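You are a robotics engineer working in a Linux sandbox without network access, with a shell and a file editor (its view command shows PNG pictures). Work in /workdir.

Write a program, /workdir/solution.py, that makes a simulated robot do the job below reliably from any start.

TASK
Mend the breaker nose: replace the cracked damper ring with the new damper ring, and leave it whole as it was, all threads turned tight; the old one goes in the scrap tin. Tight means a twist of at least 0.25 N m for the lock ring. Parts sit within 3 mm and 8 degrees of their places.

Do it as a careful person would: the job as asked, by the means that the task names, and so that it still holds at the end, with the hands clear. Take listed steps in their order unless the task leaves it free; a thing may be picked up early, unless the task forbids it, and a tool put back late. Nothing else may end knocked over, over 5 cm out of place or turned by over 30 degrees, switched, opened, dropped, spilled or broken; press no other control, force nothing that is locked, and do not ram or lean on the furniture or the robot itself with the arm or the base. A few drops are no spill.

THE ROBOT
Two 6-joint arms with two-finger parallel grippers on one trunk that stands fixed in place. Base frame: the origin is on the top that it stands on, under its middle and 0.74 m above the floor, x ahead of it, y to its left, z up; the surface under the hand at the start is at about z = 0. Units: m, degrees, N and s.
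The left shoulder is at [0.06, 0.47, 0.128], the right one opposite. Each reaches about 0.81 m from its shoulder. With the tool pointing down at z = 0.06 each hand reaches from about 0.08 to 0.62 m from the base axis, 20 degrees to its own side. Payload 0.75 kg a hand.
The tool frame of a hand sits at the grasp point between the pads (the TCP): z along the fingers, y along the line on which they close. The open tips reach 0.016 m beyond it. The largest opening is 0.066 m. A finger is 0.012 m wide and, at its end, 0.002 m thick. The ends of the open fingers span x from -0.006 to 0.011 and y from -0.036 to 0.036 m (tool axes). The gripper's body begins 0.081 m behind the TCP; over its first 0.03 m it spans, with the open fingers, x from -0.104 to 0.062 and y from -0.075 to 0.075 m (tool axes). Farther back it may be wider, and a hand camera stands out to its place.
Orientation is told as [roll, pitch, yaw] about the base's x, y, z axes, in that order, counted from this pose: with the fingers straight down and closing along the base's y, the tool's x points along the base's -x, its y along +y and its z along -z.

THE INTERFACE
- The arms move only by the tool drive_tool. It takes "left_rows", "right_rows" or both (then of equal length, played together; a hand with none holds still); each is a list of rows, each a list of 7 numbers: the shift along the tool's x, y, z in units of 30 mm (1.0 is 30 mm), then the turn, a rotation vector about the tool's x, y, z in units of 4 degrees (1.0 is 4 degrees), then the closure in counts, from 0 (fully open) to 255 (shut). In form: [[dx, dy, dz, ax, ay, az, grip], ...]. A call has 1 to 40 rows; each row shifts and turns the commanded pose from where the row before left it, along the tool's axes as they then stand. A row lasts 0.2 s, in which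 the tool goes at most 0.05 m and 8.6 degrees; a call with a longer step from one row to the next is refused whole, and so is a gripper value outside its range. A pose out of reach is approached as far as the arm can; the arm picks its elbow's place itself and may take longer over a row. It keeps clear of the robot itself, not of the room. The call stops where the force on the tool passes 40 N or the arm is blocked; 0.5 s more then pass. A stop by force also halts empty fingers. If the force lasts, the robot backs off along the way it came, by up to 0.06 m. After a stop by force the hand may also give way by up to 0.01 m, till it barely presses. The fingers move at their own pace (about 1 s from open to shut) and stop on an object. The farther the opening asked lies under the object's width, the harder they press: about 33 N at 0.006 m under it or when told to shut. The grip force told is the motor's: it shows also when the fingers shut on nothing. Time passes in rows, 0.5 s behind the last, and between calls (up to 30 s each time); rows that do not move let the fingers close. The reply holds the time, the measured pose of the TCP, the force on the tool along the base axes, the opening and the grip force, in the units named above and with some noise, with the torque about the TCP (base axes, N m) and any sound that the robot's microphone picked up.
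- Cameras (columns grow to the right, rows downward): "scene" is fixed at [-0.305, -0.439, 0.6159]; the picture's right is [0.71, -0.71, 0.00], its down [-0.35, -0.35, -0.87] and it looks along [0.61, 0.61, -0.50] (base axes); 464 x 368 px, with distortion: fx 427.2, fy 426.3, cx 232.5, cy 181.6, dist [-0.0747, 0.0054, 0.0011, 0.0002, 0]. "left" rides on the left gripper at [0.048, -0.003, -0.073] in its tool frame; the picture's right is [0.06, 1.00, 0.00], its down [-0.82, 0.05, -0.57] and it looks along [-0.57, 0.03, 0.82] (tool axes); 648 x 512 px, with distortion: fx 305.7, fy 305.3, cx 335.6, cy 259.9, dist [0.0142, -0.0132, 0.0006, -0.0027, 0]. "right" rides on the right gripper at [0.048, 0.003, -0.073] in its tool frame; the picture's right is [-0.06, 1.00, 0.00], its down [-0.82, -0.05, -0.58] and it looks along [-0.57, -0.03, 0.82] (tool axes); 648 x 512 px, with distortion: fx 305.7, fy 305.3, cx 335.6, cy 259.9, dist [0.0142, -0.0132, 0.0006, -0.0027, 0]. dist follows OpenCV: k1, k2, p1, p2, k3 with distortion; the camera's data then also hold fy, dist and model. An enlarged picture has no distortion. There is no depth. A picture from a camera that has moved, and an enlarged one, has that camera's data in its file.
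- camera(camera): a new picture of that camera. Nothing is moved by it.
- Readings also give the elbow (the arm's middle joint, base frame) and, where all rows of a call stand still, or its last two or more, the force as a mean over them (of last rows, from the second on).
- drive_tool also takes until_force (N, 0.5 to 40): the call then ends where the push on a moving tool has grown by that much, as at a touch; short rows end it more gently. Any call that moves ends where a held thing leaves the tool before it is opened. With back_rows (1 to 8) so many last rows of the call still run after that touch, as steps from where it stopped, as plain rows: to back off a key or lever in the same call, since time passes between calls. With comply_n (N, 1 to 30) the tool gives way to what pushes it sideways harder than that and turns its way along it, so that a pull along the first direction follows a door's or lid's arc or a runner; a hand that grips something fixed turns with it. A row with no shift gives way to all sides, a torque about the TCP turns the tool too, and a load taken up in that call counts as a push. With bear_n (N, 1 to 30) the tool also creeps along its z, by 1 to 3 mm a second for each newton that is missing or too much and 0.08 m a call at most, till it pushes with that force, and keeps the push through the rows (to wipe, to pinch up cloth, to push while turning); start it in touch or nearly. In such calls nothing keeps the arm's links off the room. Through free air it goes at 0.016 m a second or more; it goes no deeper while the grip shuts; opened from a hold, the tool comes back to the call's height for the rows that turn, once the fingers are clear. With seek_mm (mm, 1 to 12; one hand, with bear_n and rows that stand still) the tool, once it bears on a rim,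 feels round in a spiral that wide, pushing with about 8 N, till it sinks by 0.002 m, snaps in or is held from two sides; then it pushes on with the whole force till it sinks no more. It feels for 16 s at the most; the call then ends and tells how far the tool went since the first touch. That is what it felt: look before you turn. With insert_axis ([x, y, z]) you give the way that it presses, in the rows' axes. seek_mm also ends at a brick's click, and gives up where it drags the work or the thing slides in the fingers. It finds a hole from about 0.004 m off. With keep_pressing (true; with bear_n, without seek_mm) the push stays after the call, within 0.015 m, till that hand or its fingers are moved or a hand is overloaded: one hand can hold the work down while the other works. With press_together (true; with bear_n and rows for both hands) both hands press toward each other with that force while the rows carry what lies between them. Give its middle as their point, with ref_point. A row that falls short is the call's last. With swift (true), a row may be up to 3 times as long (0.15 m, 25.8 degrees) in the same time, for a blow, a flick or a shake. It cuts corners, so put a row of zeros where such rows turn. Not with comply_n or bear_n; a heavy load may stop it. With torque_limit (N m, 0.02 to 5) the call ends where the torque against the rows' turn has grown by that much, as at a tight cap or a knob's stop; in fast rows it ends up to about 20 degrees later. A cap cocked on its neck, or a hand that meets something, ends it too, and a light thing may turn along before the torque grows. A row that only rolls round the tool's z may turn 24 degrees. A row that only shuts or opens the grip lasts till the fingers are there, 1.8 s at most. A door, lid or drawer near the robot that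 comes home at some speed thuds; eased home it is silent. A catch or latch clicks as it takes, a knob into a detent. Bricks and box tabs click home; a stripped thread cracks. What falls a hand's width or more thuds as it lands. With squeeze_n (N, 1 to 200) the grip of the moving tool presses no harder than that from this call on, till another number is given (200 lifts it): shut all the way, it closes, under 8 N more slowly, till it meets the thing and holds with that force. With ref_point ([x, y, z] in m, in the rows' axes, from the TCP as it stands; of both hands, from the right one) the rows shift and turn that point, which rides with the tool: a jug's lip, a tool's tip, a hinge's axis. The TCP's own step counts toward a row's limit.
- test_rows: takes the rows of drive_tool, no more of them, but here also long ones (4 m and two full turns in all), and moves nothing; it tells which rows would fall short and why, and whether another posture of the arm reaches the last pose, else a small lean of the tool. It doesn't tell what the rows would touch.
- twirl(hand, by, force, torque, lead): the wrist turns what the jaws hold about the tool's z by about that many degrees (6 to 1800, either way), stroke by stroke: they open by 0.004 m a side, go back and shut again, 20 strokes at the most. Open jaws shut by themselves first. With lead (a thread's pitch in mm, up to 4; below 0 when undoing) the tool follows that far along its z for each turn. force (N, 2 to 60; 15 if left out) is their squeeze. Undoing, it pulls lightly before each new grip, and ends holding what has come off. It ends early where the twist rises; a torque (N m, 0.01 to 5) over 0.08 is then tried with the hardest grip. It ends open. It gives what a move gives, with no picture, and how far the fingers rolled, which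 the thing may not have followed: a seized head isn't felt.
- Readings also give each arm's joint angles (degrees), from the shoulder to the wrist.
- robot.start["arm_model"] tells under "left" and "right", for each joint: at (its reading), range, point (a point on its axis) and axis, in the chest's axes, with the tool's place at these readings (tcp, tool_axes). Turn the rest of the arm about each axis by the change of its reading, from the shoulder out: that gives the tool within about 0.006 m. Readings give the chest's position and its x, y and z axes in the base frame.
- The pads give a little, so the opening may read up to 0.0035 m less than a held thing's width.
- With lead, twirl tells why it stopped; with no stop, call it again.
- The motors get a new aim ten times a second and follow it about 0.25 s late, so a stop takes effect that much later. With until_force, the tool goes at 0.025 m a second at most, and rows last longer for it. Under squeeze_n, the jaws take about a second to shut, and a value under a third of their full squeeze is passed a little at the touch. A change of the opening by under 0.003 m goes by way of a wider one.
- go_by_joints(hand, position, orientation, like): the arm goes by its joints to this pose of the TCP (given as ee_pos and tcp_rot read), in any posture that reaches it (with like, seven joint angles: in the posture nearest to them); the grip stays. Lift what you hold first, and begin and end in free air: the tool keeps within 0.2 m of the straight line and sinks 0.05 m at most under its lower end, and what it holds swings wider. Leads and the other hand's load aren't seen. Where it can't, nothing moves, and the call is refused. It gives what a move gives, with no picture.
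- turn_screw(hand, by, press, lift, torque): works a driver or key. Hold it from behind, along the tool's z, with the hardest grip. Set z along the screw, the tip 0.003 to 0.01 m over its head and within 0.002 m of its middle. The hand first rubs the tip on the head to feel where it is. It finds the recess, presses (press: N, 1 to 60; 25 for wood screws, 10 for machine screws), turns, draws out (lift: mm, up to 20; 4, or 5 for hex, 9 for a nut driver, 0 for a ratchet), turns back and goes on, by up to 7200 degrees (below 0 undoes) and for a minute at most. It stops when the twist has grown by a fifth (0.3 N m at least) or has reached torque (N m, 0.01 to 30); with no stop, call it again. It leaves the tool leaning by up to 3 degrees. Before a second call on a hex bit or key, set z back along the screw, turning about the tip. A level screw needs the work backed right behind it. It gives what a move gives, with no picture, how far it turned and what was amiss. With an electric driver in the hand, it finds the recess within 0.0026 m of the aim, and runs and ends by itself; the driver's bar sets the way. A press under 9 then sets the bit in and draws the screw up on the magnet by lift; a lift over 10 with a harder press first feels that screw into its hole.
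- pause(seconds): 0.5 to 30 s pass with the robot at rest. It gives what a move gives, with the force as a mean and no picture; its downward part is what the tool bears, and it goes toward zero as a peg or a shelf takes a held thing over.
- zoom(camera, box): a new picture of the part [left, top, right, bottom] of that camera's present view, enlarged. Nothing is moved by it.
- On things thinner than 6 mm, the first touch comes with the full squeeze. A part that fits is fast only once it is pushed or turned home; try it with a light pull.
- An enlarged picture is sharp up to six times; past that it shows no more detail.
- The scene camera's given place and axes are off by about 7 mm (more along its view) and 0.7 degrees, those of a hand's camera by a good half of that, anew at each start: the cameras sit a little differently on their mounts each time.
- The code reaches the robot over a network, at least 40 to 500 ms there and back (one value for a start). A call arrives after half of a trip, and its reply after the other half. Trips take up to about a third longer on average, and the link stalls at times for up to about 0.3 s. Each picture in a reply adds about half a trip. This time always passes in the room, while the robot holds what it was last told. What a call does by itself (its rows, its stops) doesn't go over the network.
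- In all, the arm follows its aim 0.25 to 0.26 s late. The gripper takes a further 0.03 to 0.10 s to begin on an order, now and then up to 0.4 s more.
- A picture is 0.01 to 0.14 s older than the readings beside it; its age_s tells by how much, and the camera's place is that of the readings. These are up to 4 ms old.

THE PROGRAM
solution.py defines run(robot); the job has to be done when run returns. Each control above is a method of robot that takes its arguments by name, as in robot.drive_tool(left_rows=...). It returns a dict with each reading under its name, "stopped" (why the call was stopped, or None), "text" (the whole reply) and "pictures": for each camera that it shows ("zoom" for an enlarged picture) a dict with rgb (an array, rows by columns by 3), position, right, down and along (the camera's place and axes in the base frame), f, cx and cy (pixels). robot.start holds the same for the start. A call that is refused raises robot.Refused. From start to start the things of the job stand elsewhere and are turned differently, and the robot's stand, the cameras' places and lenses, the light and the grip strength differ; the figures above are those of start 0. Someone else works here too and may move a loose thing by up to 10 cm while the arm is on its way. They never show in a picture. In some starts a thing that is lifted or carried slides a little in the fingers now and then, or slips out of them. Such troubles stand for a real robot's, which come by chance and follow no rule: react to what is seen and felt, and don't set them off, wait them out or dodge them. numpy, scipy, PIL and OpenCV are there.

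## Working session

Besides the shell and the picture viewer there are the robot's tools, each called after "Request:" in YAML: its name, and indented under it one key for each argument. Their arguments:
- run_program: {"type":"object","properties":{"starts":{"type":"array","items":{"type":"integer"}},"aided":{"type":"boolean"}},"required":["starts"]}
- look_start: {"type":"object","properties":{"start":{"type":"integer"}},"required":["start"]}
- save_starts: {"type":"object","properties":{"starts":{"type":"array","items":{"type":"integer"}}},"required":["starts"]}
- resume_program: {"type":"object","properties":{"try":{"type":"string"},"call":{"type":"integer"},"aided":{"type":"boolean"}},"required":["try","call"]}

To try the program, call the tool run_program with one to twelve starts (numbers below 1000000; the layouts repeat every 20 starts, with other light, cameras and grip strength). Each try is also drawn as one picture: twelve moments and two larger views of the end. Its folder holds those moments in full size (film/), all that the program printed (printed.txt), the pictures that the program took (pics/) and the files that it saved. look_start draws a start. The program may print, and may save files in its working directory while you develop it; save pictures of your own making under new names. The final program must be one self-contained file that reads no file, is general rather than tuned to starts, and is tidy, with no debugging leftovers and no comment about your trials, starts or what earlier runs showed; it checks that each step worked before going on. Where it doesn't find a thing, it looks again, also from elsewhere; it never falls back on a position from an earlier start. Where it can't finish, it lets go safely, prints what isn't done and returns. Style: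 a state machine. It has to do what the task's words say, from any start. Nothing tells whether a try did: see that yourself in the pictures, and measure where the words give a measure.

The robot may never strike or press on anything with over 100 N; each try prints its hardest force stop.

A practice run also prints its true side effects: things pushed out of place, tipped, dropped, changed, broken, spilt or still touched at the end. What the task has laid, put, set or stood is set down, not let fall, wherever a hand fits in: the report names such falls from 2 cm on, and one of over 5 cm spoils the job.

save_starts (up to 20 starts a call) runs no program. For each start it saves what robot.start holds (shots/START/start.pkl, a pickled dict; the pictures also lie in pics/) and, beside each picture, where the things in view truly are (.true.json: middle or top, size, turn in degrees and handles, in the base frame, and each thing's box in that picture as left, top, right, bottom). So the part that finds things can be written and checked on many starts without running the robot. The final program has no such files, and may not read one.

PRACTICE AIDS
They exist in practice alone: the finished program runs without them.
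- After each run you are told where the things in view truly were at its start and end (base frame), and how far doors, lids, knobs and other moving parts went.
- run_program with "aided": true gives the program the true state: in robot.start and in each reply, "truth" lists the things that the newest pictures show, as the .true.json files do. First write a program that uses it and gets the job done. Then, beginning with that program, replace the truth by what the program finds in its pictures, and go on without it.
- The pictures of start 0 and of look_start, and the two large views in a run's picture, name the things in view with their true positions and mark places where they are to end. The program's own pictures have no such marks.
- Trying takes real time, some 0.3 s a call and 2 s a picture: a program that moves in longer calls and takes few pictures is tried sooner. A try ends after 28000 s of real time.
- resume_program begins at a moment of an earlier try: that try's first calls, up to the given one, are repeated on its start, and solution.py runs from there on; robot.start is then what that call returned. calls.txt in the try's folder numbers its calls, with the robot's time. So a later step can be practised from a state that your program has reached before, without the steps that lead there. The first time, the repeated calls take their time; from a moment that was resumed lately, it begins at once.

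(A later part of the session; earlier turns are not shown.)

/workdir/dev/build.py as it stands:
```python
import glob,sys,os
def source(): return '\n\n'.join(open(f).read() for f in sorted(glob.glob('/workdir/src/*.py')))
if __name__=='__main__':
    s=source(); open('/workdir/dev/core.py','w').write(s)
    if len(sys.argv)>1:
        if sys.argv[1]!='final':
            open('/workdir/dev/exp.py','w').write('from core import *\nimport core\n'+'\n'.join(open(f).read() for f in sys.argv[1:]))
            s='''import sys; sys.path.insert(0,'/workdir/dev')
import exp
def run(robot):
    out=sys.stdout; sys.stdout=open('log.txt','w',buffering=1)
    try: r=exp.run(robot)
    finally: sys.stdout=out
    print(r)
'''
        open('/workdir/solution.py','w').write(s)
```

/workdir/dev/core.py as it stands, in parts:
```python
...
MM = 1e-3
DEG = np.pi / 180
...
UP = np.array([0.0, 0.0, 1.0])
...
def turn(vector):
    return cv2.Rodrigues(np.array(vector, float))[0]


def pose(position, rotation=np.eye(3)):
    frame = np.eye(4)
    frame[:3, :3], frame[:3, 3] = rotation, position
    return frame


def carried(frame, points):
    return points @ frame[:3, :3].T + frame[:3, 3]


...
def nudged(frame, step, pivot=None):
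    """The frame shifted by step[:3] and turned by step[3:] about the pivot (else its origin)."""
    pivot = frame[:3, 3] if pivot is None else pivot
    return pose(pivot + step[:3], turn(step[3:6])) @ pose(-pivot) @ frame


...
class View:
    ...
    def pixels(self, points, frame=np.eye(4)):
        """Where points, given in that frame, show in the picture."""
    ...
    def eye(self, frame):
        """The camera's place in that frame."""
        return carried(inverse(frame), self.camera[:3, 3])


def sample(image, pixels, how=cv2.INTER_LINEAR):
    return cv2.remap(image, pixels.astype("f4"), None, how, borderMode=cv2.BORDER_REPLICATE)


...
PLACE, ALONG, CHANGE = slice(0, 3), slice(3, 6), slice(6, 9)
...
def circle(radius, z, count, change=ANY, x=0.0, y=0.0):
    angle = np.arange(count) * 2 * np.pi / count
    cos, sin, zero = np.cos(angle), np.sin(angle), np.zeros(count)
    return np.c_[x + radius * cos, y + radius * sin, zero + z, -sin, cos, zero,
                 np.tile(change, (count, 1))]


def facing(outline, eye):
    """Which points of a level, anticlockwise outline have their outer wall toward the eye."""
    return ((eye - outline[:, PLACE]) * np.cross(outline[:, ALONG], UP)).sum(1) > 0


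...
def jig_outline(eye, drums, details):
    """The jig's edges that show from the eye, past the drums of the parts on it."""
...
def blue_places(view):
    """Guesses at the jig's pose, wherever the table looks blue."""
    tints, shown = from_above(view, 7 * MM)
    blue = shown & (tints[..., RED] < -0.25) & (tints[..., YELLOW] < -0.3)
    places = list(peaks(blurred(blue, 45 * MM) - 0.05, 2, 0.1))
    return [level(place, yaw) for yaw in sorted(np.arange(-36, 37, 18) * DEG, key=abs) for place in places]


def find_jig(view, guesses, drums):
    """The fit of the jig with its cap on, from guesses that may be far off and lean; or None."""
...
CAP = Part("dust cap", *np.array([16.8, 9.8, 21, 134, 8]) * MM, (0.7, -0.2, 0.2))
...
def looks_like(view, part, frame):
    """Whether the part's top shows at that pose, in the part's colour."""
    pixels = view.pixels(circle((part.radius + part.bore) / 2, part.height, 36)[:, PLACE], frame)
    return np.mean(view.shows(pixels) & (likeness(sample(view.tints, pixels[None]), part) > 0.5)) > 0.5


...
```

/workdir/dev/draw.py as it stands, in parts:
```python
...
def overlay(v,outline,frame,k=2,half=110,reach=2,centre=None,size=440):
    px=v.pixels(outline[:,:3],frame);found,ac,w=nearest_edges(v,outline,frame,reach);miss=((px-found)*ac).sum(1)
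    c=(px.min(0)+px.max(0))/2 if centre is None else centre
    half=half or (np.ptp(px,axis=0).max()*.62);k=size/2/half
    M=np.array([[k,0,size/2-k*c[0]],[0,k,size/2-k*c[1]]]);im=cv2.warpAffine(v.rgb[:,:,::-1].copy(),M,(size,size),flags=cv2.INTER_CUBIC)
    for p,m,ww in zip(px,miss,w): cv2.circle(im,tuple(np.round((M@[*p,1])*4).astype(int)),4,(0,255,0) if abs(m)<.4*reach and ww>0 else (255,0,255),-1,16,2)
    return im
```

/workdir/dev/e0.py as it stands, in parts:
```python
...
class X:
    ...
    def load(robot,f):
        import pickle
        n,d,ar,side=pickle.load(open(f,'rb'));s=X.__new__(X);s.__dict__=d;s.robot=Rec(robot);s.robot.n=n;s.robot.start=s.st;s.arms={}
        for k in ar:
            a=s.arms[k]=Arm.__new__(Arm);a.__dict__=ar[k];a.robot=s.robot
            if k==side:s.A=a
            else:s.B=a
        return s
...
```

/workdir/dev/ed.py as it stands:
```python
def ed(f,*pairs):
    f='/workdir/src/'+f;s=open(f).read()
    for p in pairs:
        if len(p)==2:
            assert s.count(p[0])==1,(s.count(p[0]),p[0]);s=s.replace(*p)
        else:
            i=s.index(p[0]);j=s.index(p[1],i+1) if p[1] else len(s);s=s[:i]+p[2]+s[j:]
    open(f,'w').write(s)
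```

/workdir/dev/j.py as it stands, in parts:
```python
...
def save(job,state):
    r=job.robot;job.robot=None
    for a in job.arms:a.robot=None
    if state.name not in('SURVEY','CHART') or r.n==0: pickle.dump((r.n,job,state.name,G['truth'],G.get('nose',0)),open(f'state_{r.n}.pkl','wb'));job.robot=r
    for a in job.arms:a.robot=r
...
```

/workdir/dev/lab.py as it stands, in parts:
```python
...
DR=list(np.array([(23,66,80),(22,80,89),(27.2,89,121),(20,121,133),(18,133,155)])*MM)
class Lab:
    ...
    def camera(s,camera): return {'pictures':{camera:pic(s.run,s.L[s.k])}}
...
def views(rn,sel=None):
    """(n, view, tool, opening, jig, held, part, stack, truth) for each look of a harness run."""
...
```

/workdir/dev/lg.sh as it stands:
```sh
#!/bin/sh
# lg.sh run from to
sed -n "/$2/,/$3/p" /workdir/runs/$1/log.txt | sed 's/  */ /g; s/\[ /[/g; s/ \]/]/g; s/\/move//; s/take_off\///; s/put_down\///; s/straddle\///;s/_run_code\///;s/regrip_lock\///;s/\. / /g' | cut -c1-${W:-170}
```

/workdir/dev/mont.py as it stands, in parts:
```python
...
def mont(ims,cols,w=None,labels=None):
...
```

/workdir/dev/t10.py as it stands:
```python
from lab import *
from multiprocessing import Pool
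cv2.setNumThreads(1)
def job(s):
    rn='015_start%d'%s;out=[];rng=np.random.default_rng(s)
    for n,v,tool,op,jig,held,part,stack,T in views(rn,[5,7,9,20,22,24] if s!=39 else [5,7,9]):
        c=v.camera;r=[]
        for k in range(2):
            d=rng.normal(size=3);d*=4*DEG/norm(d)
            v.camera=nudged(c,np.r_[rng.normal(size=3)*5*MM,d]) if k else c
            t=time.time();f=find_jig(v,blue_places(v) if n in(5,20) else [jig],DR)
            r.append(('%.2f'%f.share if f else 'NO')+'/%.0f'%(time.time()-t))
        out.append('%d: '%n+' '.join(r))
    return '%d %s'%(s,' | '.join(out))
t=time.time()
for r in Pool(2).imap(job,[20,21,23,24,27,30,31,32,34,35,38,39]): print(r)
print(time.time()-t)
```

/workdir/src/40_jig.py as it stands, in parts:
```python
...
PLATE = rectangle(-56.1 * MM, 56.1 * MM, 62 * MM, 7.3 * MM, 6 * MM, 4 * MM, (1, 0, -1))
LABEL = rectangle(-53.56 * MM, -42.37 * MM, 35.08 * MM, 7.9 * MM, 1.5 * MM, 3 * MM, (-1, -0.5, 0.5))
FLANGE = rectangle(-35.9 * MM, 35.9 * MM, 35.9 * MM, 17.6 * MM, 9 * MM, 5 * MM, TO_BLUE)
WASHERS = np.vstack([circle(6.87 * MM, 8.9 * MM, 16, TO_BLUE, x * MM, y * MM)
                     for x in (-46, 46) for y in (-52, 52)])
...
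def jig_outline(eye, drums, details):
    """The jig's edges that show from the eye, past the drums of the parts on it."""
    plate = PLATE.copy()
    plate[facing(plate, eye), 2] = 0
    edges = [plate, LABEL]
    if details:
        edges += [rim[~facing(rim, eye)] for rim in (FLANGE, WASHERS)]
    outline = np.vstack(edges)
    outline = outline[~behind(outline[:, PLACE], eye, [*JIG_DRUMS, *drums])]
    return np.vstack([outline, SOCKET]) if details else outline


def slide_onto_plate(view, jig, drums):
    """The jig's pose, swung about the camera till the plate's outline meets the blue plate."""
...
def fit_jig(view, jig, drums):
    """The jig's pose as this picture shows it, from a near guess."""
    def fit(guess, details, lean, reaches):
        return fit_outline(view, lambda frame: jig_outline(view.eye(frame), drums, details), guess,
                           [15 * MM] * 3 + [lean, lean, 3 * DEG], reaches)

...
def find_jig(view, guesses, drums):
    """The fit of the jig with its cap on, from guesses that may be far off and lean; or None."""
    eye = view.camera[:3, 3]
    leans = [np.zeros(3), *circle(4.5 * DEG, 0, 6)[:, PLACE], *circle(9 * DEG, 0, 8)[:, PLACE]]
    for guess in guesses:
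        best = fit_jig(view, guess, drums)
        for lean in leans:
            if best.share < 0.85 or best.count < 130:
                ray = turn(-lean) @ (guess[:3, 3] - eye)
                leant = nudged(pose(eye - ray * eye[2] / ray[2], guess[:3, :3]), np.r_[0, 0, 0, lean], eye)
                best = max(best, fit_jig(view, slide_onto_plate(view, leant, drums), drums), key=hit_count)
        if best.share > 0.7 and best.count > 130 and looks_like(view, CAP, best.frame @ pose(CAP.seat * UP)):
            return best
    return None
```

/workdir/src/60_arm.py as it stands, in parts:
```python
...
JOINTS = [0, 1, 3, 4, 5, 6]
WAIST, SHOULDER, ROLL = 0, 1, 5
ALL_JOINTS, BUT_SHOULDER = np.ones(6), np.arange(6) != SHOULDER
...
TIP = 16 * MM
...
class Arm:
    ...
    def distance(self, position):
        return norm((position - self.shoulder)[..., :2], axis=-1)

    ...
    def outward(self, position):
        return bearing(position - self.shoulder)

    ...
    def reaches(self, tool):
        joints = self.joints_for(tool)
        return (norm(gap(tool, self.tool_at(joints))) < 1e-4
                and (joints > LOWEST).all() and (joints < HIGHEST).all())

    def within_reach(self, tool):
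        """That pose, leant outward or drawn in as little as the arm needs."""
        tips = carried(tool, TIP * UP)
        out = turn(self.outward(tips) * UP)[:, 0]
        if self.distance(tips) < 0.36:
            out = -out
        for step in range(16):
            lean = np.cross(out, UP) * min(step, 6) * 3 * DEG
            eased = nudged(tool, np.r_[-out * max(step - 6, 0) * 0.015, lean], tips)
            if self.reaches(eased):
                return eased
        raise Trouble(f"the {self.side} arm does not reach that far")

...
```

```bash
cd /workdir; sed -i "s/'wb'));job.robot=r/'wb'))\n    job.robot=r/" dev/j.py; W=300 dev/lg.sh 016_start38 '== 0' 'zzz'; W=300 dev/lg.sh 016_start32 '== 0' 'zzz'; grep -h JIG runs/016*/log.txt | tr -d '\n'; cd dev; cat > t9.py <<'E'
from lab import *
import core
r,L=load('/workdir/runs/016_start38');print(L[2][3]['text'], L[1][3]['right_joint angles'])
f0=core.fit_jig;sh=[]
def fj(*a):
    r=f0(*a);sh.append(r);return r
core.fit_jig=fj
ims=[];lab=[]
for rn,ns in [('016_start32',[5,7]),('015_start38',[7])]:
    for n,v,tool,op,jig,held,part,stack,T in views(rn,ns):
        sh.clear();find_jig(v,blue_places(v) if n==5 else [jig],DR)
        f=max(sh,key=hit_count)
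        px=v.pixels(circle((CAP.radius + CAP.bore) / 2, CAP.height+CAP.seat, 12)[:, PLACE], f.frame)
        print(rn,n,f.share,f.count,f.frame[:3,3]/MM,f.frame[:2,2]/DEG,[round(float(s.share),2) for s in sh],sample(v.tints,px[None])[0].T*100)
        im=overlay(v,jig_outline(v.eye(f.frame),DR,True),f.frame,half=0,size=500);ims.append(im);lab.append(rn[-2:]+':%d'%n)
cv2.imwrite('/workdir/v/a.png',mont(ims,3,labels=lab))
E
python3 t9.py
```

```text
== 0 SURVEY None t 0 real 0
1 r rest/travel 10 [180.8 -164.1 302.3] [0.1 0.6] j6 -0 w 66.1 g 0 [2 5 6.] 0.09 
2 r rest/travel 10 [362.6 -329.5 316.7] [-0.7 0.1] j6 -0 w 66.1 g 0 [12 6 10.] -0.03 
SURVEY: the left arm does not reach that far
!! None SURVEY: the left arm does not reach that far
== 2 RECOVER None t 0 real 4
== 0 SURVEY None t 0 real 0
1 r rest/travel 11 [181 -165.7 302.8] [0.2 0.6] j6 0 w 66.0 g 0 [0 -0 -0.] 0.05 
2 r rest/travel 10 [357.8 -333.4 319.7] [-0.3 0.8] j6 -1 w 66.0 g 0 [6 2 6.] 0.01 
3 l use/travel 9 [182.1 164.7 302.3] [0 -0.6] j6 -0 w 66.1 g 0 [0 -2 2.] -0.01 
4 l survey/travel 4 [178.6 174.2 281.5] [0 -0.3] j6 -0 w 66.1 g 0 [-1 0 -2.] 0.03 
5 look
 JIG 0.94 202
6 l survey/travel 7 [-31.1 52 219.] [-0.4 -0.2] j6 -0 w 66.1 g 0 [2 -4 2.] -0.02 
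7 look
 JIG None
SURVEY: the jig was lost from sight
!! None SURVEY: the jig was lost from sight
== 7 RECOVER None t 20 real 33
   JIG 0.93 198   JIG 0.89 187   JIG 0.94 202   JIG 0.92 214   JIG 0.93 200   JIG 0.92 194   JIG 1.00 216   JIG 0.94 221   JIG 0.92 204   JIG 0.89 202   JIG 0.97 199   JIG 0.96 222   JIG 0.86 187   JIG 0.87 196   JIG 0.97 212   JIG 0.96 224   JIG 0.87 204   JIG 0.86 194   JIG 0.97 188   JIG 0.97 223   JIG 0.84 183   JIG 0.91 193   JIG 0.97 208   JIG 0.96 222   JIG 0.94 174   JIG 0.91 192   JIG 0.98 224   JIG 0.97 226   JIG 0.94 202   JIG None   JIG 0.93 200   JIG 0.95 199   JIG 1.00 221   JIG 0.96 224   JIG 0.84 185   JIG 0.91 193   JIG 0.98 206   JIG 0.94 218   JIG 0.82 179   JIG 0.88 185   JIG 0.97 200   JIG 0.96 224t: 5.5
left_ee_pos: [0.3005, 0.4706, 0.3378]
left_tcp_rot: [0.2, 0.4, -0.3]
left_force: [0.1, 0.2, 1.1]
left_wrist_torque: [-0.09, 0.02, -0.01]
left_grip_width: 0.0659
left_gripper_force: 0.2
left_joint angles: [0.1, -18.5, 0.0, 87.8, -0.3, 111.1, -0.3]
left_elbow: [0.021, 0.4698, 0.4324]
right_ee_pos: [0.3628, -0.3295, 0.3327]
right_tcp_rot: [0.4, 0.5, 25.0]
right_force: [11.9, 5.9, 10.4]
right_wrist_torque: [-0.15, 0.3, -0.03]
right_grip_width: 0.0661
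right_gripper_force: 0.0
right_joint angles: [24.7, -1.0, 0.0, 70.9, 0.5, 110.7, -0.2]
right_elbow: [0.1082, -0.4493, 0.4281]
right joints allow a turn about the tool's z of: [170.0, -170.0]
chest position: [0.0, -0.0001, 0.128]
chest axes: [[1.0, 0.0, 0.0], [0.0, 1.0, 0.0], [0.0, 0.0, 1.0]] [68.4, -3.8, 0.0, 76.9, 0.1, 106.3, -0.2]
016_start32 5 0.9439252336448598 202 [283.5  36.2   4.4] [1.3 2.4] [0.26, 0.24, 0.25, 0.25, 0.28, 0.31, 0.24, 0.27, 0.32, 0.3, 0.25, 0.33, 0.29, 0.29, 0.26, 0.26, 0.38, 0.94] [[ 67.7  71.8  72.6  65.2  63.8  68.3  74.   68.6  63.9  60.2  63.2  65.3]
 [-21.7 -20.9 -21.  -21.8 -21.5 -21.6 -22.3 -20.2 -18.6 -16.2 -18.7 -20.4]
 [-14.2 -16.6 -16.9 -14.4 -15.4 -17.3 -17.8 -14.9 -12.3 -13.4 -14.3 -14.6]]
016_start32 7 0.8044444444444444 181 [276.8  27.1  -1.5] [-1.  -1.4] [0.84, 0.84, 0.84, 0.84, 0.84, 0.84, 0.84, 0.84, 0.7, 0.84, 0.6, 0.66, 0.64, 0.66, 0.67, 0.8] [[ 71.   14.8 -11.9  11.3  75.7  74.5   0.9  -0.5   0.2  10.9  56.6  70.5]
 [-20.3 -18.7 -24.1 -27.4 -19.  -18.7  -0.    0.2   0.2  -2.6 -10.2 -19.6]
 [-82.3 -86.2   6.4   6.8 -43.5 -49.    9.    7.2   8.5   1.9 -44.6 -48.5]]
015_start38 7 0.8207547169811321 174 [235.2 -15.9   4.9] [-0.  -1.3] [0.82, 0.82, 0.82, 0.82, 0.82, 0.82, 0.82, 0.82, 0.82, 0.72, 0.74, 0.73, 0.69, 0.69, 0.71, 0.75] [[ 74.1  77.3  76.2  71.7  73.   76.5  76.   72.7  68.1  68.3  71.6  72.4]
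 [-20.2 -20.5 -20.6 -19.8 -18.7 -20.3 -19.  -20.6 -19.7 -18.8 -18.5 -18.8]
 [-45.2 -46.7 -46.6 -47.6 -51.7 -51.6 -51.6 -48.6 -45.  -46.2 -47.4 -48.5]]
```

View /workdir/v/a.png

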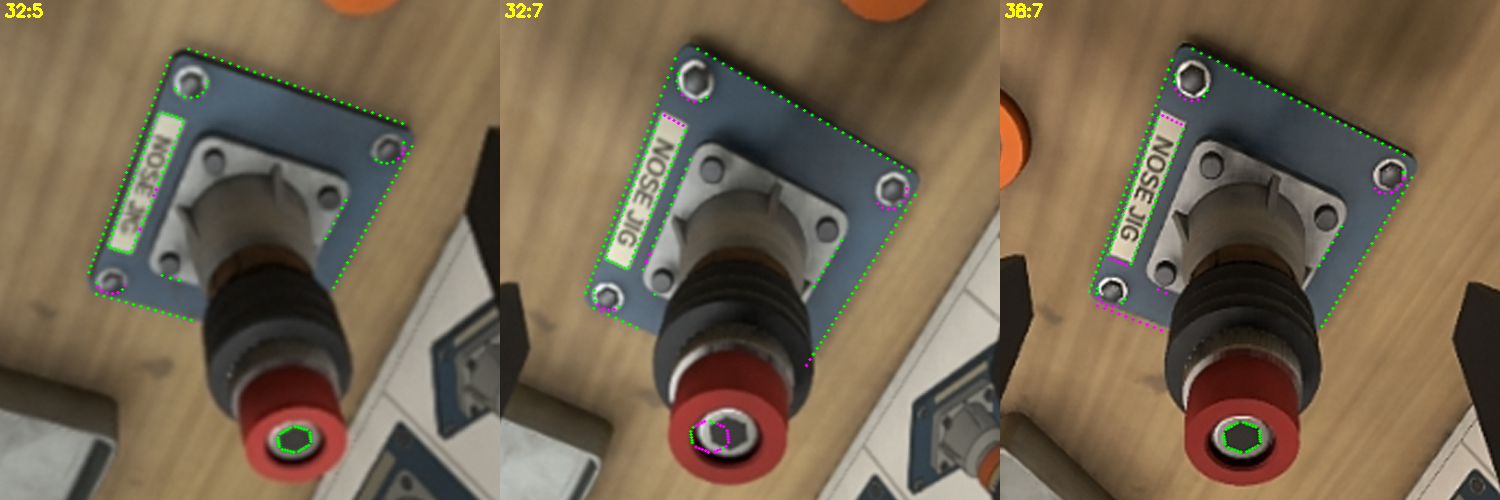

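```bash
cd /workdir/dev; python3 - <<'E'
from ed import ed
ed('40_jig.py',('''    plate = PLATE.copy()
''','''    outline = outline[~behind''','''    if details:
        edges = [rim[~facing(rim, eye)] for rim in (PLATE, FLANGE, WASHERS)]
    else:
        edges = [PLATE.copy()]
        edges[0][facing(PLATE, eye), 2] = 0
    outline = np.vstack([*edges, LABEL])
'''),
('''    eye = view.camera[:3, 3]
    leans''',None,'''    def merit(fit):
        return fit.count > 100 and looks_like(view, CAP, fit.frame @ pose(CAP.seat * UP)) and fit.share

    eye = view.camera[:3, 3]
    leans = [np.zeros(3), *circle(4.5 * DEG, 0, 6)[:, PLACE], *circle(9 * DEG, 0, 8)[:, PLACE]]
    for guess in guesses:
        best = fit_jig(view, guess, drums)
        for lean in leans:
            if merit(best) < 0.88:
                ray = turn(-lean) @ (guess[:3, 3] - eye)
                standing = pose(eye - ray * eye[2] / ray[2], guess[:3, :3])
                slid = slide_onto_plate(view, nudged(standing, np.r_[0, 0, 0, lean], eye), drums)
                best = max(best, fit_jig(view, slid, drums), key=merit)
        if merit(best) > 0.68:
            return best
    return None
'''))
ed('60_arm.py',('''        """That pose, leant outward''','''            if self.reaches(eased)''','''        """That pose, eased as little as the arm needs: near by moved out, far off leant and drawn in."""
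        tips = carried(tool, TIP * UP)
        out = turn(self.outward(tips) * UP)[:, 0]
        for step in range(16):
            if self.distance(tips) < 0.36:
                shift, lean = step, 0
            else:
                shift, lean = min(6 - step, 0), min(step, 6)
            eased = nudged(tool, np.r_[out * shift * 15 * MM, np.cross(out, UP) * lean * 3 * DEG], tips)
'''),('WAIST, SHOULDER, ROLL = 0, 1, 5','SHOULDER, ROLL = 1, 5'))
E
cd ..; python3 dev/build.py dev/j.py; cd dev; sed -i "s/rn='015_start%d'%s;/rn='%03d_start%d'%s;s=s[1];/; s/\[5,7,9,20,22,24\] if s!=39 else \[5,7,9\]/[5,7,20,22] if s!=39 else [5,7]/; s/\[20,21,23,24,27,30,31,32,34,35,38,39\])/[(15,s) for s in [20,21,23,24,27,30,31,32,34,35,38,39]]+[(16,s) for s in[20,22,26,29,30,32,36,37,39]])/; s/'%.2f'%f.share if f/'%.2f,%d'%(f.share,f.count) if f/" t10.py; export OMP_NUM_THREADS=1 OPENBLAS_NUM_THREADS=1; python3 t10.py
```

```text
20 5: 0.89,132/1 0.89,131/1 | 7: 0.96,145/0 0.96,145/0 | 20: 0.79,124/9 0.81,126/4 | 22: 0.85,155/5 0.86,157/4
21 5: 0.83,134/9 0.83,133/4 | 7: 0.90,165/0 0.90,165/0 | 20: 0.93,148/0 0.93,149/0 | 22: 0.96,176/0 0.96,176/0
23 5: 0.90,145/5 0.90,145/5 | 7: 0.96,173/0 0.96,173/0 | 20: 0.93,148/0 0.93,148/2 | 22: 0.94,171/0 0.94,171/0
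24 5: 0.93,150/0 0.93,149/0 | 7: 0.96,189/0 0.96,190/0 | 20: 0.93,147/0 0.92,144/0 | 22: 0.94,140/0 0.94,140/0
27 5: 0.88,188/1 0.88,188/2 | 7: 0.96,190/0 0.96,190/0 | 20: 0.81,159/5 0.81,159/5 | 22: 0.90,193/2 0.90,194/3
30 5: 0.84,109/5 0.89,117/1 | 7: 0.96,173/0 0.96,173/0 | 20: 0.91,129/0 0.92,131/0 | 22: 0.96,143/0 0.96,143/0
31 5: 0.92,147/0 0.92,147/1 | 7: 0.96,190/0 0.96,191/0 | 20: 0.94,149/1 0.93,148/1 | 22: 0.96,175/0 0.96,175/1
32 5: 0.91,142/6 0.91,142/0 | 7: 0.96,190/0 0.96,190/0 | 20: 0.91,143/0 0.90,142/0 | 22: 0.95,145/0 0.95,144/1
34 5: 0.94,184/1 0.94,184/0 | 7: 0.97,194/0 0.97,194/0 | 20: 0.87,178/5 0.86,177/6 | 22: 0.95,188/0 0.95,188/1
35 5: 0.91,147/1 0.92,147/0 | 7: 0.96,174/0 0.96,175/0 | 20: 0.92,146/1 0.92,146/2 | 22: 0.95,143/0 0.95,143/1
38 5: 0.93,149/1 0.93,149/1 | 7: 0.95,175/0 0.95,175/1 | 20: 0.93,147/1 0.93,147/2 | 22: 0.96,174/0 0.96,174/0
39 5: 0.83,133/7 0.83,133/6 | 7: 0.92,175/4 0.92,176/3
20 5: 0.93,144/0 0.93,143/0 | 7: 0.97,145/0 0.97,145/0
22 5: 0.94,145/7 0.94,146/7 | 7: 0.95,144/0 0.95,144/0
26 5: 0.94,150/5 0.94,149/0 | 7: 0.95,189/0 0.95,189/0
29 5: 0.91,145/6 0.92,147/6 | 7: 0.93,172/0 0.93,172/1
30 5: 0.89,122/1 0.93,128/3 | 7: 0.96,176/0 0.96,176/0
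32 5: 0.91,141/6 0.91,141/6 | 7: 0.96,176/0 0.96,176/0
36 5: 0.93,144/0 0.93,144/0 | 7: 0.96,176/0 0.96,176/0
37 5: 0.93,148/0 0.93,148/0 | 7: 0.93,140/0 0.93,140/0
39 5: 0.88,140/6 0.84,135/6 | 7: 0.92,168/0 0.92,169/0
103.56960034370422
```

Request:
run_program:
  starts: [20,24,27,30,32,38,39,22,26,29,36,37]
  aided: true

```text
start 20: the program ran to its end; ended at 565 s after 297 calls; force stops 0; side effects: none; picture: runs/017_start20/film.png
truly, at the start (base frame, m): new damper ring middle [0.289, 0.136, 0.007], turned 169.0 degrees; grip sleeve middle [0.285, 0.04, 0.105], turned -90.0 degrees; lock ring middle [0.285, 0.04, 0.127], turned -90.0 degrees; dust cap middle [0.285, 0.04, 0.145], turned -90.0 degrees; cracked damper ring middle [0.285, 0.04, 0.073], turned -90.0 degrees; scrap tin top [0.175, -0.059, 0.004], turned -86.0 degrees; scrap tin middle [0.175, -0.059, 0.018], turned -86.0 degrees; breaker leaflet middle [0.532, 0.169, 0.133], turned -88.0 degrees
truly, at the end (base frame, m): new damper ring middle [0.285, 0.04, 0.073], turned 32.0 degrees; thrust collar middle [0.285, 0.04, 0.084], turned -90.0 degrees; grip sleeve middle [0.285, 0.04, 0.105], turned -90.0 degrees; lock ring middle [0.285, 0.04, 0.127], turned 3.0 degrees; dust cap middle [0.285, 0.04, 0.145], turned -81.0 degrees; cracked damper ring middle [0.173, -0.059, 0.011], turned -55.0 degrees; scrap tin top [0.176, -0.06, 0.004], turned -86.0 degrees; demolition breaker middle [0.539, -0.374, 0.04], turned -90.0 degrees; breaker leaflet middle [0.532, 0.169, 0.133], turned -88.0 degrees
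calls 297 t 565 real 570 []

start 24: the program ran to its end; ended at 613 s after 336 calls; force stops 0; side effects: none; picture: runs/017_start24/film.png
truly, at the start (base frame, m): new damper ring middle [0.266, 0.086, 0.007], turned -176.0 degrees; grip sleeve middle [0.235, -0.01, 0.105], turned -90.0 degrees; lock ring middle [0.235, -0.01, 0.127], turned -90.0 degrees; dust cap middle [0.235, -0.01, 0.145], turned -90.0 degrees; cracked damper ring middle [0.235, -0.01, 0.073], turned -90.0 degrees; scrap tin top [0.193, -0.207, 0.004], turned -88.0 degrees; scrap tin middle [0.193, -0.207, 0.018], turned -88.0 degrees; breaker leaflet middle [0.496, 0.092, 0.133], turned -86.0 degrees
truly, at the end (base frame, m): new damper ring middle [0.235, -0.01, 0.073], turned 36.0 degrees; thrust collar middle [0.235, -0.01, 0.084], turned 130.0 degrees; grip sleeve middle [0.235, -0.01, 0.105], turned -90.0 degrees; lock ring middle [0.235, -0.01, 0.127], turned 2.0 degrees; dust cap middle [0.235, -0.01, 0.145], turned 125.0 degrees; cracked damper ring middle [0.198, -0.208, 0.011], turned -127.0 degrees; scrap tin top [0.193, -0.207, 0.004], turned -88.0 degrees; demolition breaker middle [0.489, -0.424, 0.04], turned -90.0 degrees; breaker leaflet middle [0.496, 0.092, 0.133], turned -86.0 degrees; scrap tin middle [0.193, -0.207, 0.018], turned -88.0 degrees
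calls 336 t 613 real 570 []

start 27: the program ran to its end; ended at 349 s after 135 calls; force stops 0; side effects: damper worn was dropped, not set down; picture: runs/017_start27/film.png
truly, at the start (base frame, m): new damper ring middle [0.095, 0.196, 0.007], turned -4.0 degrees; grip sleeve middle [0.185, -0.01, 0.105], turned -90.0 degrees; lock ring middle [0.185, -0.01, 0.127], turned -90.0 degrees; dust cap middle [0.185, -0.01, 0.145], turned -90.0 degrees; cracked damper ring middle [0.185, -0.01, 0.073], turned -90.0 degrees; scrap tin top [0.165, -0.257, 0.004], turned -96.0 degrees; breaker leaflet middle [0.363, 0.087, 0.133], turned -80.0 degrees; scrap tin middle [0.165, -0.257, 0.018], turned -96.0 degrees; demolition breaker middle [0.439, -0.424, 0.04], turned -90.0 degrees
truly, at the end (base frame, m): new damper ring middle [0.095, 0.196, 0.007], turned -4.0 degrees; thrust collar middle [0.134, 0.094, 0.005], turned -83.0 degrees; grip sleeve middle [0.282, -0.187, 0.016], turned 167.0 degrees; lock ring middle [0.111, -0.106, 0.006], turned 150.0 degrees; dust cap middle [0.191, -0.124, 0.011], turned 115.0 degrees; cracked damper ring middle [0.185, -0.01, 0.073], turned -112.0 degrees; scrap tin top [0.165, -0.257, 0.004], turned -96.0 degrees; demolition breaker middle [0.439, -0.424, 0.04], turned -90.0 degrees; breaker leaflet middle [0.363, 0.087, 0.133], turned -80.0 degrees; scrap tin middle [0.165, -0.257, 0.018], turned -96.0 degrees
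calls 135 t 349 real 466 ['131 old PUT_DOWN: there is no free place for the cracked damper ring', '132 old PUT_DOWN: there is no free place for the cracked damper ring', '132 old PUT_DOWN: there is no free place for the cracked damper ring', '132 old PUT_DOWN: there is no free place for the cracked damper ring', '132 old PUT_DOWN: there is no free place for the cracked damper ring', '132 old PUT_DOWN: there is no free place for the cracked damper ring', '132 old PUT_DOWN: there is no free place for the cracked damper ring', '132 old PUT_DOWN: there is no free place for the cracked damper ring', '132 old PUT_DOWN: there is no free place for the cracked damper ring', '132 old PUT_DOWN: there is no free place for the cracked damper ring', '132 old PUT_DOWN: there is no free place for the cracked damper ring', '132 old PUT_DOWN: there is no free place for the cracked damper ring', '132 old PUT_DOWN: there is no free place for the cracked damper ring', '132 old PUT_DOWN: there is no free place for the cracked damper ring', '132 old PUT_DOWN: there is no free place for the cracked damper ring', '132 old GIVE_UP: there is no free place for the cracked damper ring']

start 30: the program ran to its end; ended at 813 s after 404 calls; force stops 1, the hardest at 40 N; side effects: none; picture: runs/017_start30/film.png
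truly, at the start (base frame, m): new damper ring middle [0.326, 0.128, 0.007], turned 85.0 degrees; grip sleeve middle [0.335, -0.01, 0.105], turned -90.0 degrees; lock ring middle [0.335, -0.01, 0.127], turned -90.0 degrees; dust cap middle [0.335, -0.01, 0.145], turned -90.0 degrees; cracked damper ring middle [0.335, -0.01, 0.073], turned -90.0 degrees; scrap tin top [0.444, -0.183, 0.004], turned -61.0 degrees; breaker leaflet middle [0.502, 0.149, 0.133], turned -90.0 degrees; scrap tin middle [0.444, -0.183, 0.018], turned -61.0 degrees; extension bar middle [0.035, 0.29, 0.009], turned -94.0 degrees
truly, at the end (base frame, m): new damper ring middle [0.335, -0.01, 0.073], turned -93.0 degrees; thrust collar middle [0.335, -0.01, 0.084], turned -90.0 degrees; grip sleeve middle [0.335, -0.01, 0.105], turned -100.0 degrees; lock ring middle [0.335, -0.01, 0.127], turned 157.0 degrees; dust cap middle [0.335, -0.01, 0.145], turned -91.0 degrees; cracked damper ring middle [0.442, -0.179, 0.011], turned -122.0 degrees; scrap tin top [0.445, -0.183, 0.004], turned -61.0 degrees; breaker leaflet middle [0.502, 0.149, 0.133], turned -90.0 degrees; scrap tin middle [0.445, -0.183, 0.018], turned -61.0 degrees; demolition breaker middle [0.589, -0.424, 0.04], turned -90.0 degrees
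calls 404 t 813 real 705 []

start 32: the program ran to its end; ended at 669 s after 317 calls; force stops 0; side effects: none; picture: runs/017_start32/film.png
truly, at the start (base frame, m): new damper ring middle [0.283, 0.162, 0.007], turned 31.0 degrees; thrust collar middle [0.285, 0.04, 0.084], turned -90.0 degrees; grip sleeve middle [0.285, 0.04, 0.105], turned -90.0 degrees; lock ring middle [0.285, 0.04, 0.127], turned -90.0 degrees; dust cap middle [0.285, 0.04, 0.145], turned -90.0 degrees; cracked damper ring middle [0.285, 0.04, 0.073], turned -90.0 degrees; scrap tin top [0.212, -0.148, 0.004], turned -92.0 degrees; breaker leaflet middle [0.478, 0.076, 0.133], turned -86.0 degrees; scrap tin middle [0.212, -0.148, 0.018], turned -92.0 degrees
truly, at the end (base frame, m): new damper ring middle [0.285, 0.04, 0.073], turned -28.0 degrees; thrust collar middle [0.285, 0.04, 0.084], turned -90.0 degrees; grip sleeve middle [0.285, 0.04, 0.105], turned -90.0 degrees; lock ring middle [0.285, 0.04, 0.127], turned 5.0 degrees; dust cap middle [0.285, 0.04, 0.145], turned -92.0 degrees; cracked damper ring middle [0.209, -0.149, 0.011], turned -32.0 degrees; scrap tin top [0.212, -0.148, 0.004], turned -92.0 degrees; demolition breaker middle [0.539, -0.374, 0.04], turned -90.0 degrees; breaker leaflet middle [0.478, 0.076, 0.133], turned -86.0 degrees; scrap tin middle [0.212, -0.148, 0.018], turned -92.0 degrees
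calls 317 t 669 real 605 []

start 38: the program ran to its end; ended at 588 s after 322 calls; force stops 0; side effects: none; picture: runs/017_start38/film.png
truly, at the start (base frame, m): new damper ring middle [0.114, -0.018, 0.007], turned 36.0 degrees; grip sleeve middle [0.235, -0.01, 0.105], turned -90.0 degrees; lock ring middle [0.235, -0.01, 0.127], turned -90.0 degrees; dust cap middle [0.235, -0.01, 0.145], turned -90.0 degrees; cracked damper ring middle [0.235, -0.01, 0.073], turned -90.0 degrees; scrap tin top [0.174, -0.243, 0.004], turned -123.0 degrees; scrap tin middle [0.174, -0.243, 0.018], turned -123.0 degrees; breaker leaflet middle [0.481, 0.038, 0.133], turned -85.0 degrees; demolition breaker middle [0.489, -0.424, 0.04], turned -90.0 degrees
truly, at the end (base frame, m): new damper ring middle [0.235, -0.01, 0.073], turned 20.0 degrees; thrust collar middle [0.235, -0.01, 0.084], turned -90.0 degrees; grip sleeve middle [0.235, -0.01, 0.105], turned -111.0 degrees; lock ring middle [0.235, -0.01, 0.127], turned -3.0 degrees; dust cap middle [0.235, -0.01, 0.145], turned -88.0 degrees; cracked damper ring middle [0.172, -0.244, 0.011], turned -165.0 degrees; scrap tin top [0.174, -0.243, 0.004], turned -123.0 degrees; demolition breaker middle [0.489, -0.424, 0.04], turned -90.0 degrees; scrap tin middle [0.174, -0.243, 0.018], turned -123.0 degrees; breaker leaflet middle [0.481, 0.038, 0.133], turned -85.0 degrees
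calls 322 t 588 real 547 ['148 old PUT_DOWN: the hand does not get into the tin', '227 lock e held thing left the tool; the commanded pose is now the measured one']

start 39: the program ran to its end; ended at 323 s after 142 calls; force stops 0; side effects: none; picture: runs/017_start39/film.png
truly, at the start (base frame, m): new damper ring middle [0.212, -0.129, 0.007], turned -162.0 degrees; thrust collar middle [0.235, -0.01, 0.084], turned -90.0 degrees; grip sleeve middle [0.235, -0.01, 0.105], turned -90.0 degrees; lock ring middle [0.235, -0.01, 0.127], turned -90.0 degrees; dust cap middle [0.235, -0.01, 0.145], turned -90.0 degrees; cracked damper ring middle [0.235, -0.01, 0.073], turned -90.0 degrees; scrap tin top [0.192, -0.255, 0.004], turned -91.0 degrees; scrap tin middle [0.192, -0.255, 0.018], turned -91.0 degrees; demolition breaker middle [0.489, -0.424, 0.04], turned -90.0 degrees; breaker leaflet middle [0.432, 0.112, 0.133], turned -88.0 degrees
truly, at the end (base frame, m): new damper ring middle [0.212, -0.129, 0.007], turned -162.0 degrees; thrust collar middle [0.088, -0.137, 0.005], turned -93.0 degrees; grip sleeve middle [0.134, 0.054, 0.016], turned -27.0 degrees; lock ring middle [0.295, -0.129, 0.006], turned -81.0 degrees; dust cap middle [0.145, -0.079, 0.011], turned 49.0 degrees; cracked damper ring middle [0.235, -0.01, 0.073], turned -113.0 degrees; scrap tin top [0.192, -0.255, 0.004], turned -91.0 degrees; demolition breaker middle [0.489, -0.424, 0.04], turned -90.0 degrees; breaker leaflet middle [0.432, 0.112, 0.133], turned -88.0 degrees; scrap tin middle [0.192, -0.255, 0.018], turned -91.0 degrees
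calls 142 t 323 real 485 ['138 old PUT_DOWN: there is no free place for the cracked damper ring', '139 old PUT_DOWN: there is no free place for the cracked damper ring', '139 old PUT_DOWN: there is no free place for the cracked damper ring', '139 old PUT_DOWN: there is no free place for the cracked damper ring', '139 old PUT_DOWN: there is no free place for the cracked damper ring', '139 old PUT_DOWN: there is no free place for the cracked damper ring', '139 old PUT_DOWN: there is no free place for the cracked damper ring', '139 old PUT_DOWN: there is no free place for the cracked damper ring', '139 old PUT_DOWN: there is no free place for the cracked damper ring', '139 old PUT_DOWN: there is no free place for the cracked damper ring', '139 old PUT_DOWN: there is no free place for the cracked damper ring', '139 old PUT_DOWN: there is no free place for the cracked damper ring', '139 old PUT_DOWN: there is no free place for the cracked damper ring', '139 old PUT_DOWN: there is no free place for the cracked damper ring', '139 old PUT_DOWN: there is no free place for the cracked damper ring', '139 old GIVE_UP: there is no free place for the cracked damper ring']

start 22: the program ran to its end; ended at 628 s after 296 calls; force stops 0; side effects: none; picture: runs/017_start22/film.png
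truly, at the start (base frame, m): new damper ring middle [0.277, 0.255, 0.007], turned -21.0 degrees; grip sleeve middle [0.235, 0.04, 0.105], turned -90.0 degrees; lock ring middle [0.235, 0.04, 0.127], turned -90.0 degrees; dust cap middle [0.235, 0.04, 0.145], turned -90.0 degrees; cracked damper ring middle [0.235, 0.04, 0.073], turned -90.0 degrees; scrap tin top [0.151, -0.134, 0.004], turned -91.0 degrees; breaker leaflet middle [0.469, 0.06, 0.133], turned -91.0 degrees; demolition breaker middle [0.489, -0.374, 0.04], turned -90.0 degrees
truly, at the end (base frame, m): new damper ring middle [0.235, 0.04, 0.073], turned -58.0 degrees; thrust collar middle [0.235, 0.04, 0.084], turned -91.0 degrees; grip sleeve middle [0.235, 0.04, 0.105], turned -90.0 degrees; lock ring middle [0.235, 0.04, 0.127], turned -4.0 degrees; dust cap middle [0.235, 0.04, 0.145], turned -90.0 degrees; cracked damper ring middle [0.149, -0.136, 0.011], turned -157.0 degrees; scrap tin top [0.151, -0.133, 0.004], turned -91.0 degrees; demolition breaker middle [0.489, -0.374, 0.04], turned -90.0 degrees; scrap tin middle [0.151, -0.133, 0.018], turned -91.0 degrees; breaker leaflet middle [0.469, 0.06, 0.133], turned -91.0 degrees
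calls 296 t 628 real 596 []

start 26: the program ran to its end; ended at 753 s after 393 calls; force stops 0; side effects: none; picture: runs/017_start26/film.png
truly, at the start (base frame, m): new damper ring middle [0.211, 0.12, 0.007], turned -54.0 degrees; grip sleeve middle [0.285, -0.01, 0.105], turned -90.0 degrees; lock ring middle [0.285, -0.01, 0.127], turned -90.0 degrees; dust cap middle [0.285, -0.01, 0.145], turned -90.0 degrees; cracked damper ring middle [0.285, -0.01, 0.073], turned -90.0 degrees; scrap tin top [0.198, -0.217, 0.004], turned -79.0 degrees; scrap tin middle [0.198, -0.217, 0.018], turned -79.0 degrees; breaker leaflet middle [0.498, -0.059, 0.133], turned -100.0 degrees
truly, at the end (base frame, m): new damper ring middle [0.285, -0.01, 0.073], turned -52.0 degrees; thrust collar middle [0.285, -0.01, 0.084], turned -100.0 degrees; grip sleeve middle [0.285, -0.01, 0.105], turned -91.0 degrees; lock ring middle [0.285, -0.01, 0.127], turned 1.0 degrees; dust cap middle [0.285, -0.01, 0.145], turned -91.0 degrees; cracked damper ring middle [0.2, -0.219, 0.011], turned -143.0 degrees; scrap tin top [0.198, -0.217, 0.004], turned -79.0 degrees; demolition breaker middle [0.539, -0.424, 0.04], turned -90.0 degrees; scrap tin middle [0.198, -0.217, 0.018], turned -79.0 degrees; breaker leaflet middle [0.498, -0.059, 0.133], turned -100.0 degrees
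calls 393 t 753 real 721 ['294 lock e held thing left the tool; the commanded pose is now the measured one']

start 29: the program ran to its end; ended at 668 s after 309 calls; force stops 0; side effects: none; picture: runs/017_start29/film.png
truly, at the start (base frame, m): new damper ring middle [0.303, 0.08, 0.007], turned -21.0 degrees; thrust collar middle [0.235, -0.01, 0.084], turned -90.0 degrees; grip sleeve middle [0.235, -0.01, 0.105], turned -90.0 degrees; lock ring middle [0.235, -0.01, 0.127], turned -90.0 degrees; dust cap middle [0.235, -0.01, 0.145], turned -90.0 degrees; cracked damper ring middle [0.235, -0.01, 0.073], turned -90.0 degrees; scrap tin top [0.184, -0.189, 0.004], turned -127.0 degrees; breaker leaflet middle [0.482, 0.139, 0.133], turned -94.0 degrees; scrap tin middle [0.184, -0.189, 0.018], turned -127.0 degrees
truly, at the end (base frame, m): new damper ring middle [0.235, -0.01, 0.073], turned -164.0 degrees; thrust collar middle [0.235, -0.01, 0.084], turned -89.0 degrees; grip sleeve middle [0.235, -0.01, 0.105], turned -101.0 degrees; lock ring middle [0.235, -0.01, 0.127], turned 21.0 degrees; dust cap middle [0.235, -0.01, 0.145], turned -81.0 degrees; cracked damper ring middle [0.188, -0.187, 0.011], turned -13.0 degrees; scrap tin top [0.184, -0.188, 0.004], turned -127.0 degrees; demolition breaker middle [0.489, -0.424, 0.04], turned -90.0 degrees; breaker leaflet middle [0.482, 0.139, 0.133], turned -94.0 degrees; scrap tin middle [0.184, -0.188, 0.018], turned -127.0 degrees
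calls 309 t 668 real 610 []

start 36: the program ran to its end; ended at 675 s after 370 calls; force stops 0; side effects: none; picture: runs/017_start36/film.png
truly, at the start (base frame, m): new damper ring middle [0.295, 0.205, 0.007], turned -72.0 degrees; thrust collar middle [0.285, 0.04, 0.084], turned -90.0 degrees; grip sleeve middle [0.285, 0.04, 0.105], turned -90.0 degrees; lock ring middle [0.285, 0.04, 0.127], turned -90.0 degrees; dust cap middle [0.285, 0.04, 0.145], turned -90.0 degrees; cracked damper ring middle [0.285, 0.04, 0.073], turned -90.0 degrees; scrap tin top [0.233, -0.143, 0.004], turned -64.0 degrees; breaker leaflet middle [0.491, 0.0, 0.133], turned -87.0 degrees; scrap tin middle [0.233, -0.143, 0.018], turned -64.0 degrees
truly, at the end (base frame, m): new damper ring middle [0.285, 0.04, 0.073], turned -96.0 degrees; thrust collar middle [0.285, 0.04, 0.084], turned -85.0 degrees; grip sleeve middle [0.285, 0.04, 0.105], turned -90.0 degrees; lock ring middle [0.285, 0.04, 0.127], turned 1.0 degrees; dust cap middle [0.285, 0.04, 0.145], turned -88.0 degrees; cracked damper ring middle [0.231, -0.142, 0.011], turned -4.0 degrees; scrap tin top [0.234, -0.142, 0.004], turned -64.0 degrees; demolition breaker middle [0.539, -0.374, 0.04], turned -90.0 degrees; scrap tin middle [0.234, -0.142, 0.018], turned -64.0 degrees; breaker leaflet middle [0.491, 0.0, 0.133], turned -87.0 degrees
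calls 370 t 675 real 618 ['215 collar e held thing left the tool; the commanded pose is now the measured one']

start 37: the program ran to its end; ended at 653 s after 296 calls; force stops 0; side effects: none; picture: runs/017_start37/film.png
truly, at the start (base frame, m): new damper ring middle [0.113, 0.086, 0.007], turned -110.0 degrees; thrust collar middle [0.235, -0.01, 0.084], turned -90.0 degrees; grip sleeve middle [0.235, -0.01, 0.105], turned -90.0 degrees; lock ring middle [0.235, -0.01, 0.127], turned -90.0 degrees; dust cap middle [0.235, -0.01, 0.145], turned -90.0 degrees; cracked damper ring middle [0.235, -0.01, 0.073], turned -90.0 degrees; scrap tin top [0.182, -0.2, 0.004], turned -102.0 degrees; breaker leaflet middle [0.453, 0.078, 0.133], turned -81.0 degrees; scrap tin middle [0.182, -0.2, 0.018], turned -102.0 degrees; demolition breaker middle [0.489, -0.424, 0.04], turned -90.0 degrees
truly, at the end (base frame, m): new damper ring middle [0.235, -0.01, 0.073], turned -98.0 degrees; thrust collar middle [0.235, -0.01, 0.084], turned -89.0 degrees; grip sleeve middle [0.235, -0.01, 0.105], turned -90.0 degrees; lock ring middle [0.235, -0.01, 0.127], turned 29.0 degrees; dust cap middle [0.235, -0.01, 0.146], turned -89.0 degrees; cracked damper ring middle [0.185, -0.201, 0.011], turned -173.0 degrees; scrap tin top [0.182, -0.199, 0.004], turned -102.0 degrees; demolition breaker middle [0.489, -0.424, 0.04], turned -90.0 degrees; breaker leaflet middle [0.453, 0.078, 0.133], turned -81.0 degrees; scrap tin middle [0.182, -0.199, 0.018], turned -102.0 degrees
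calls 296 t 653 real 593 []
```

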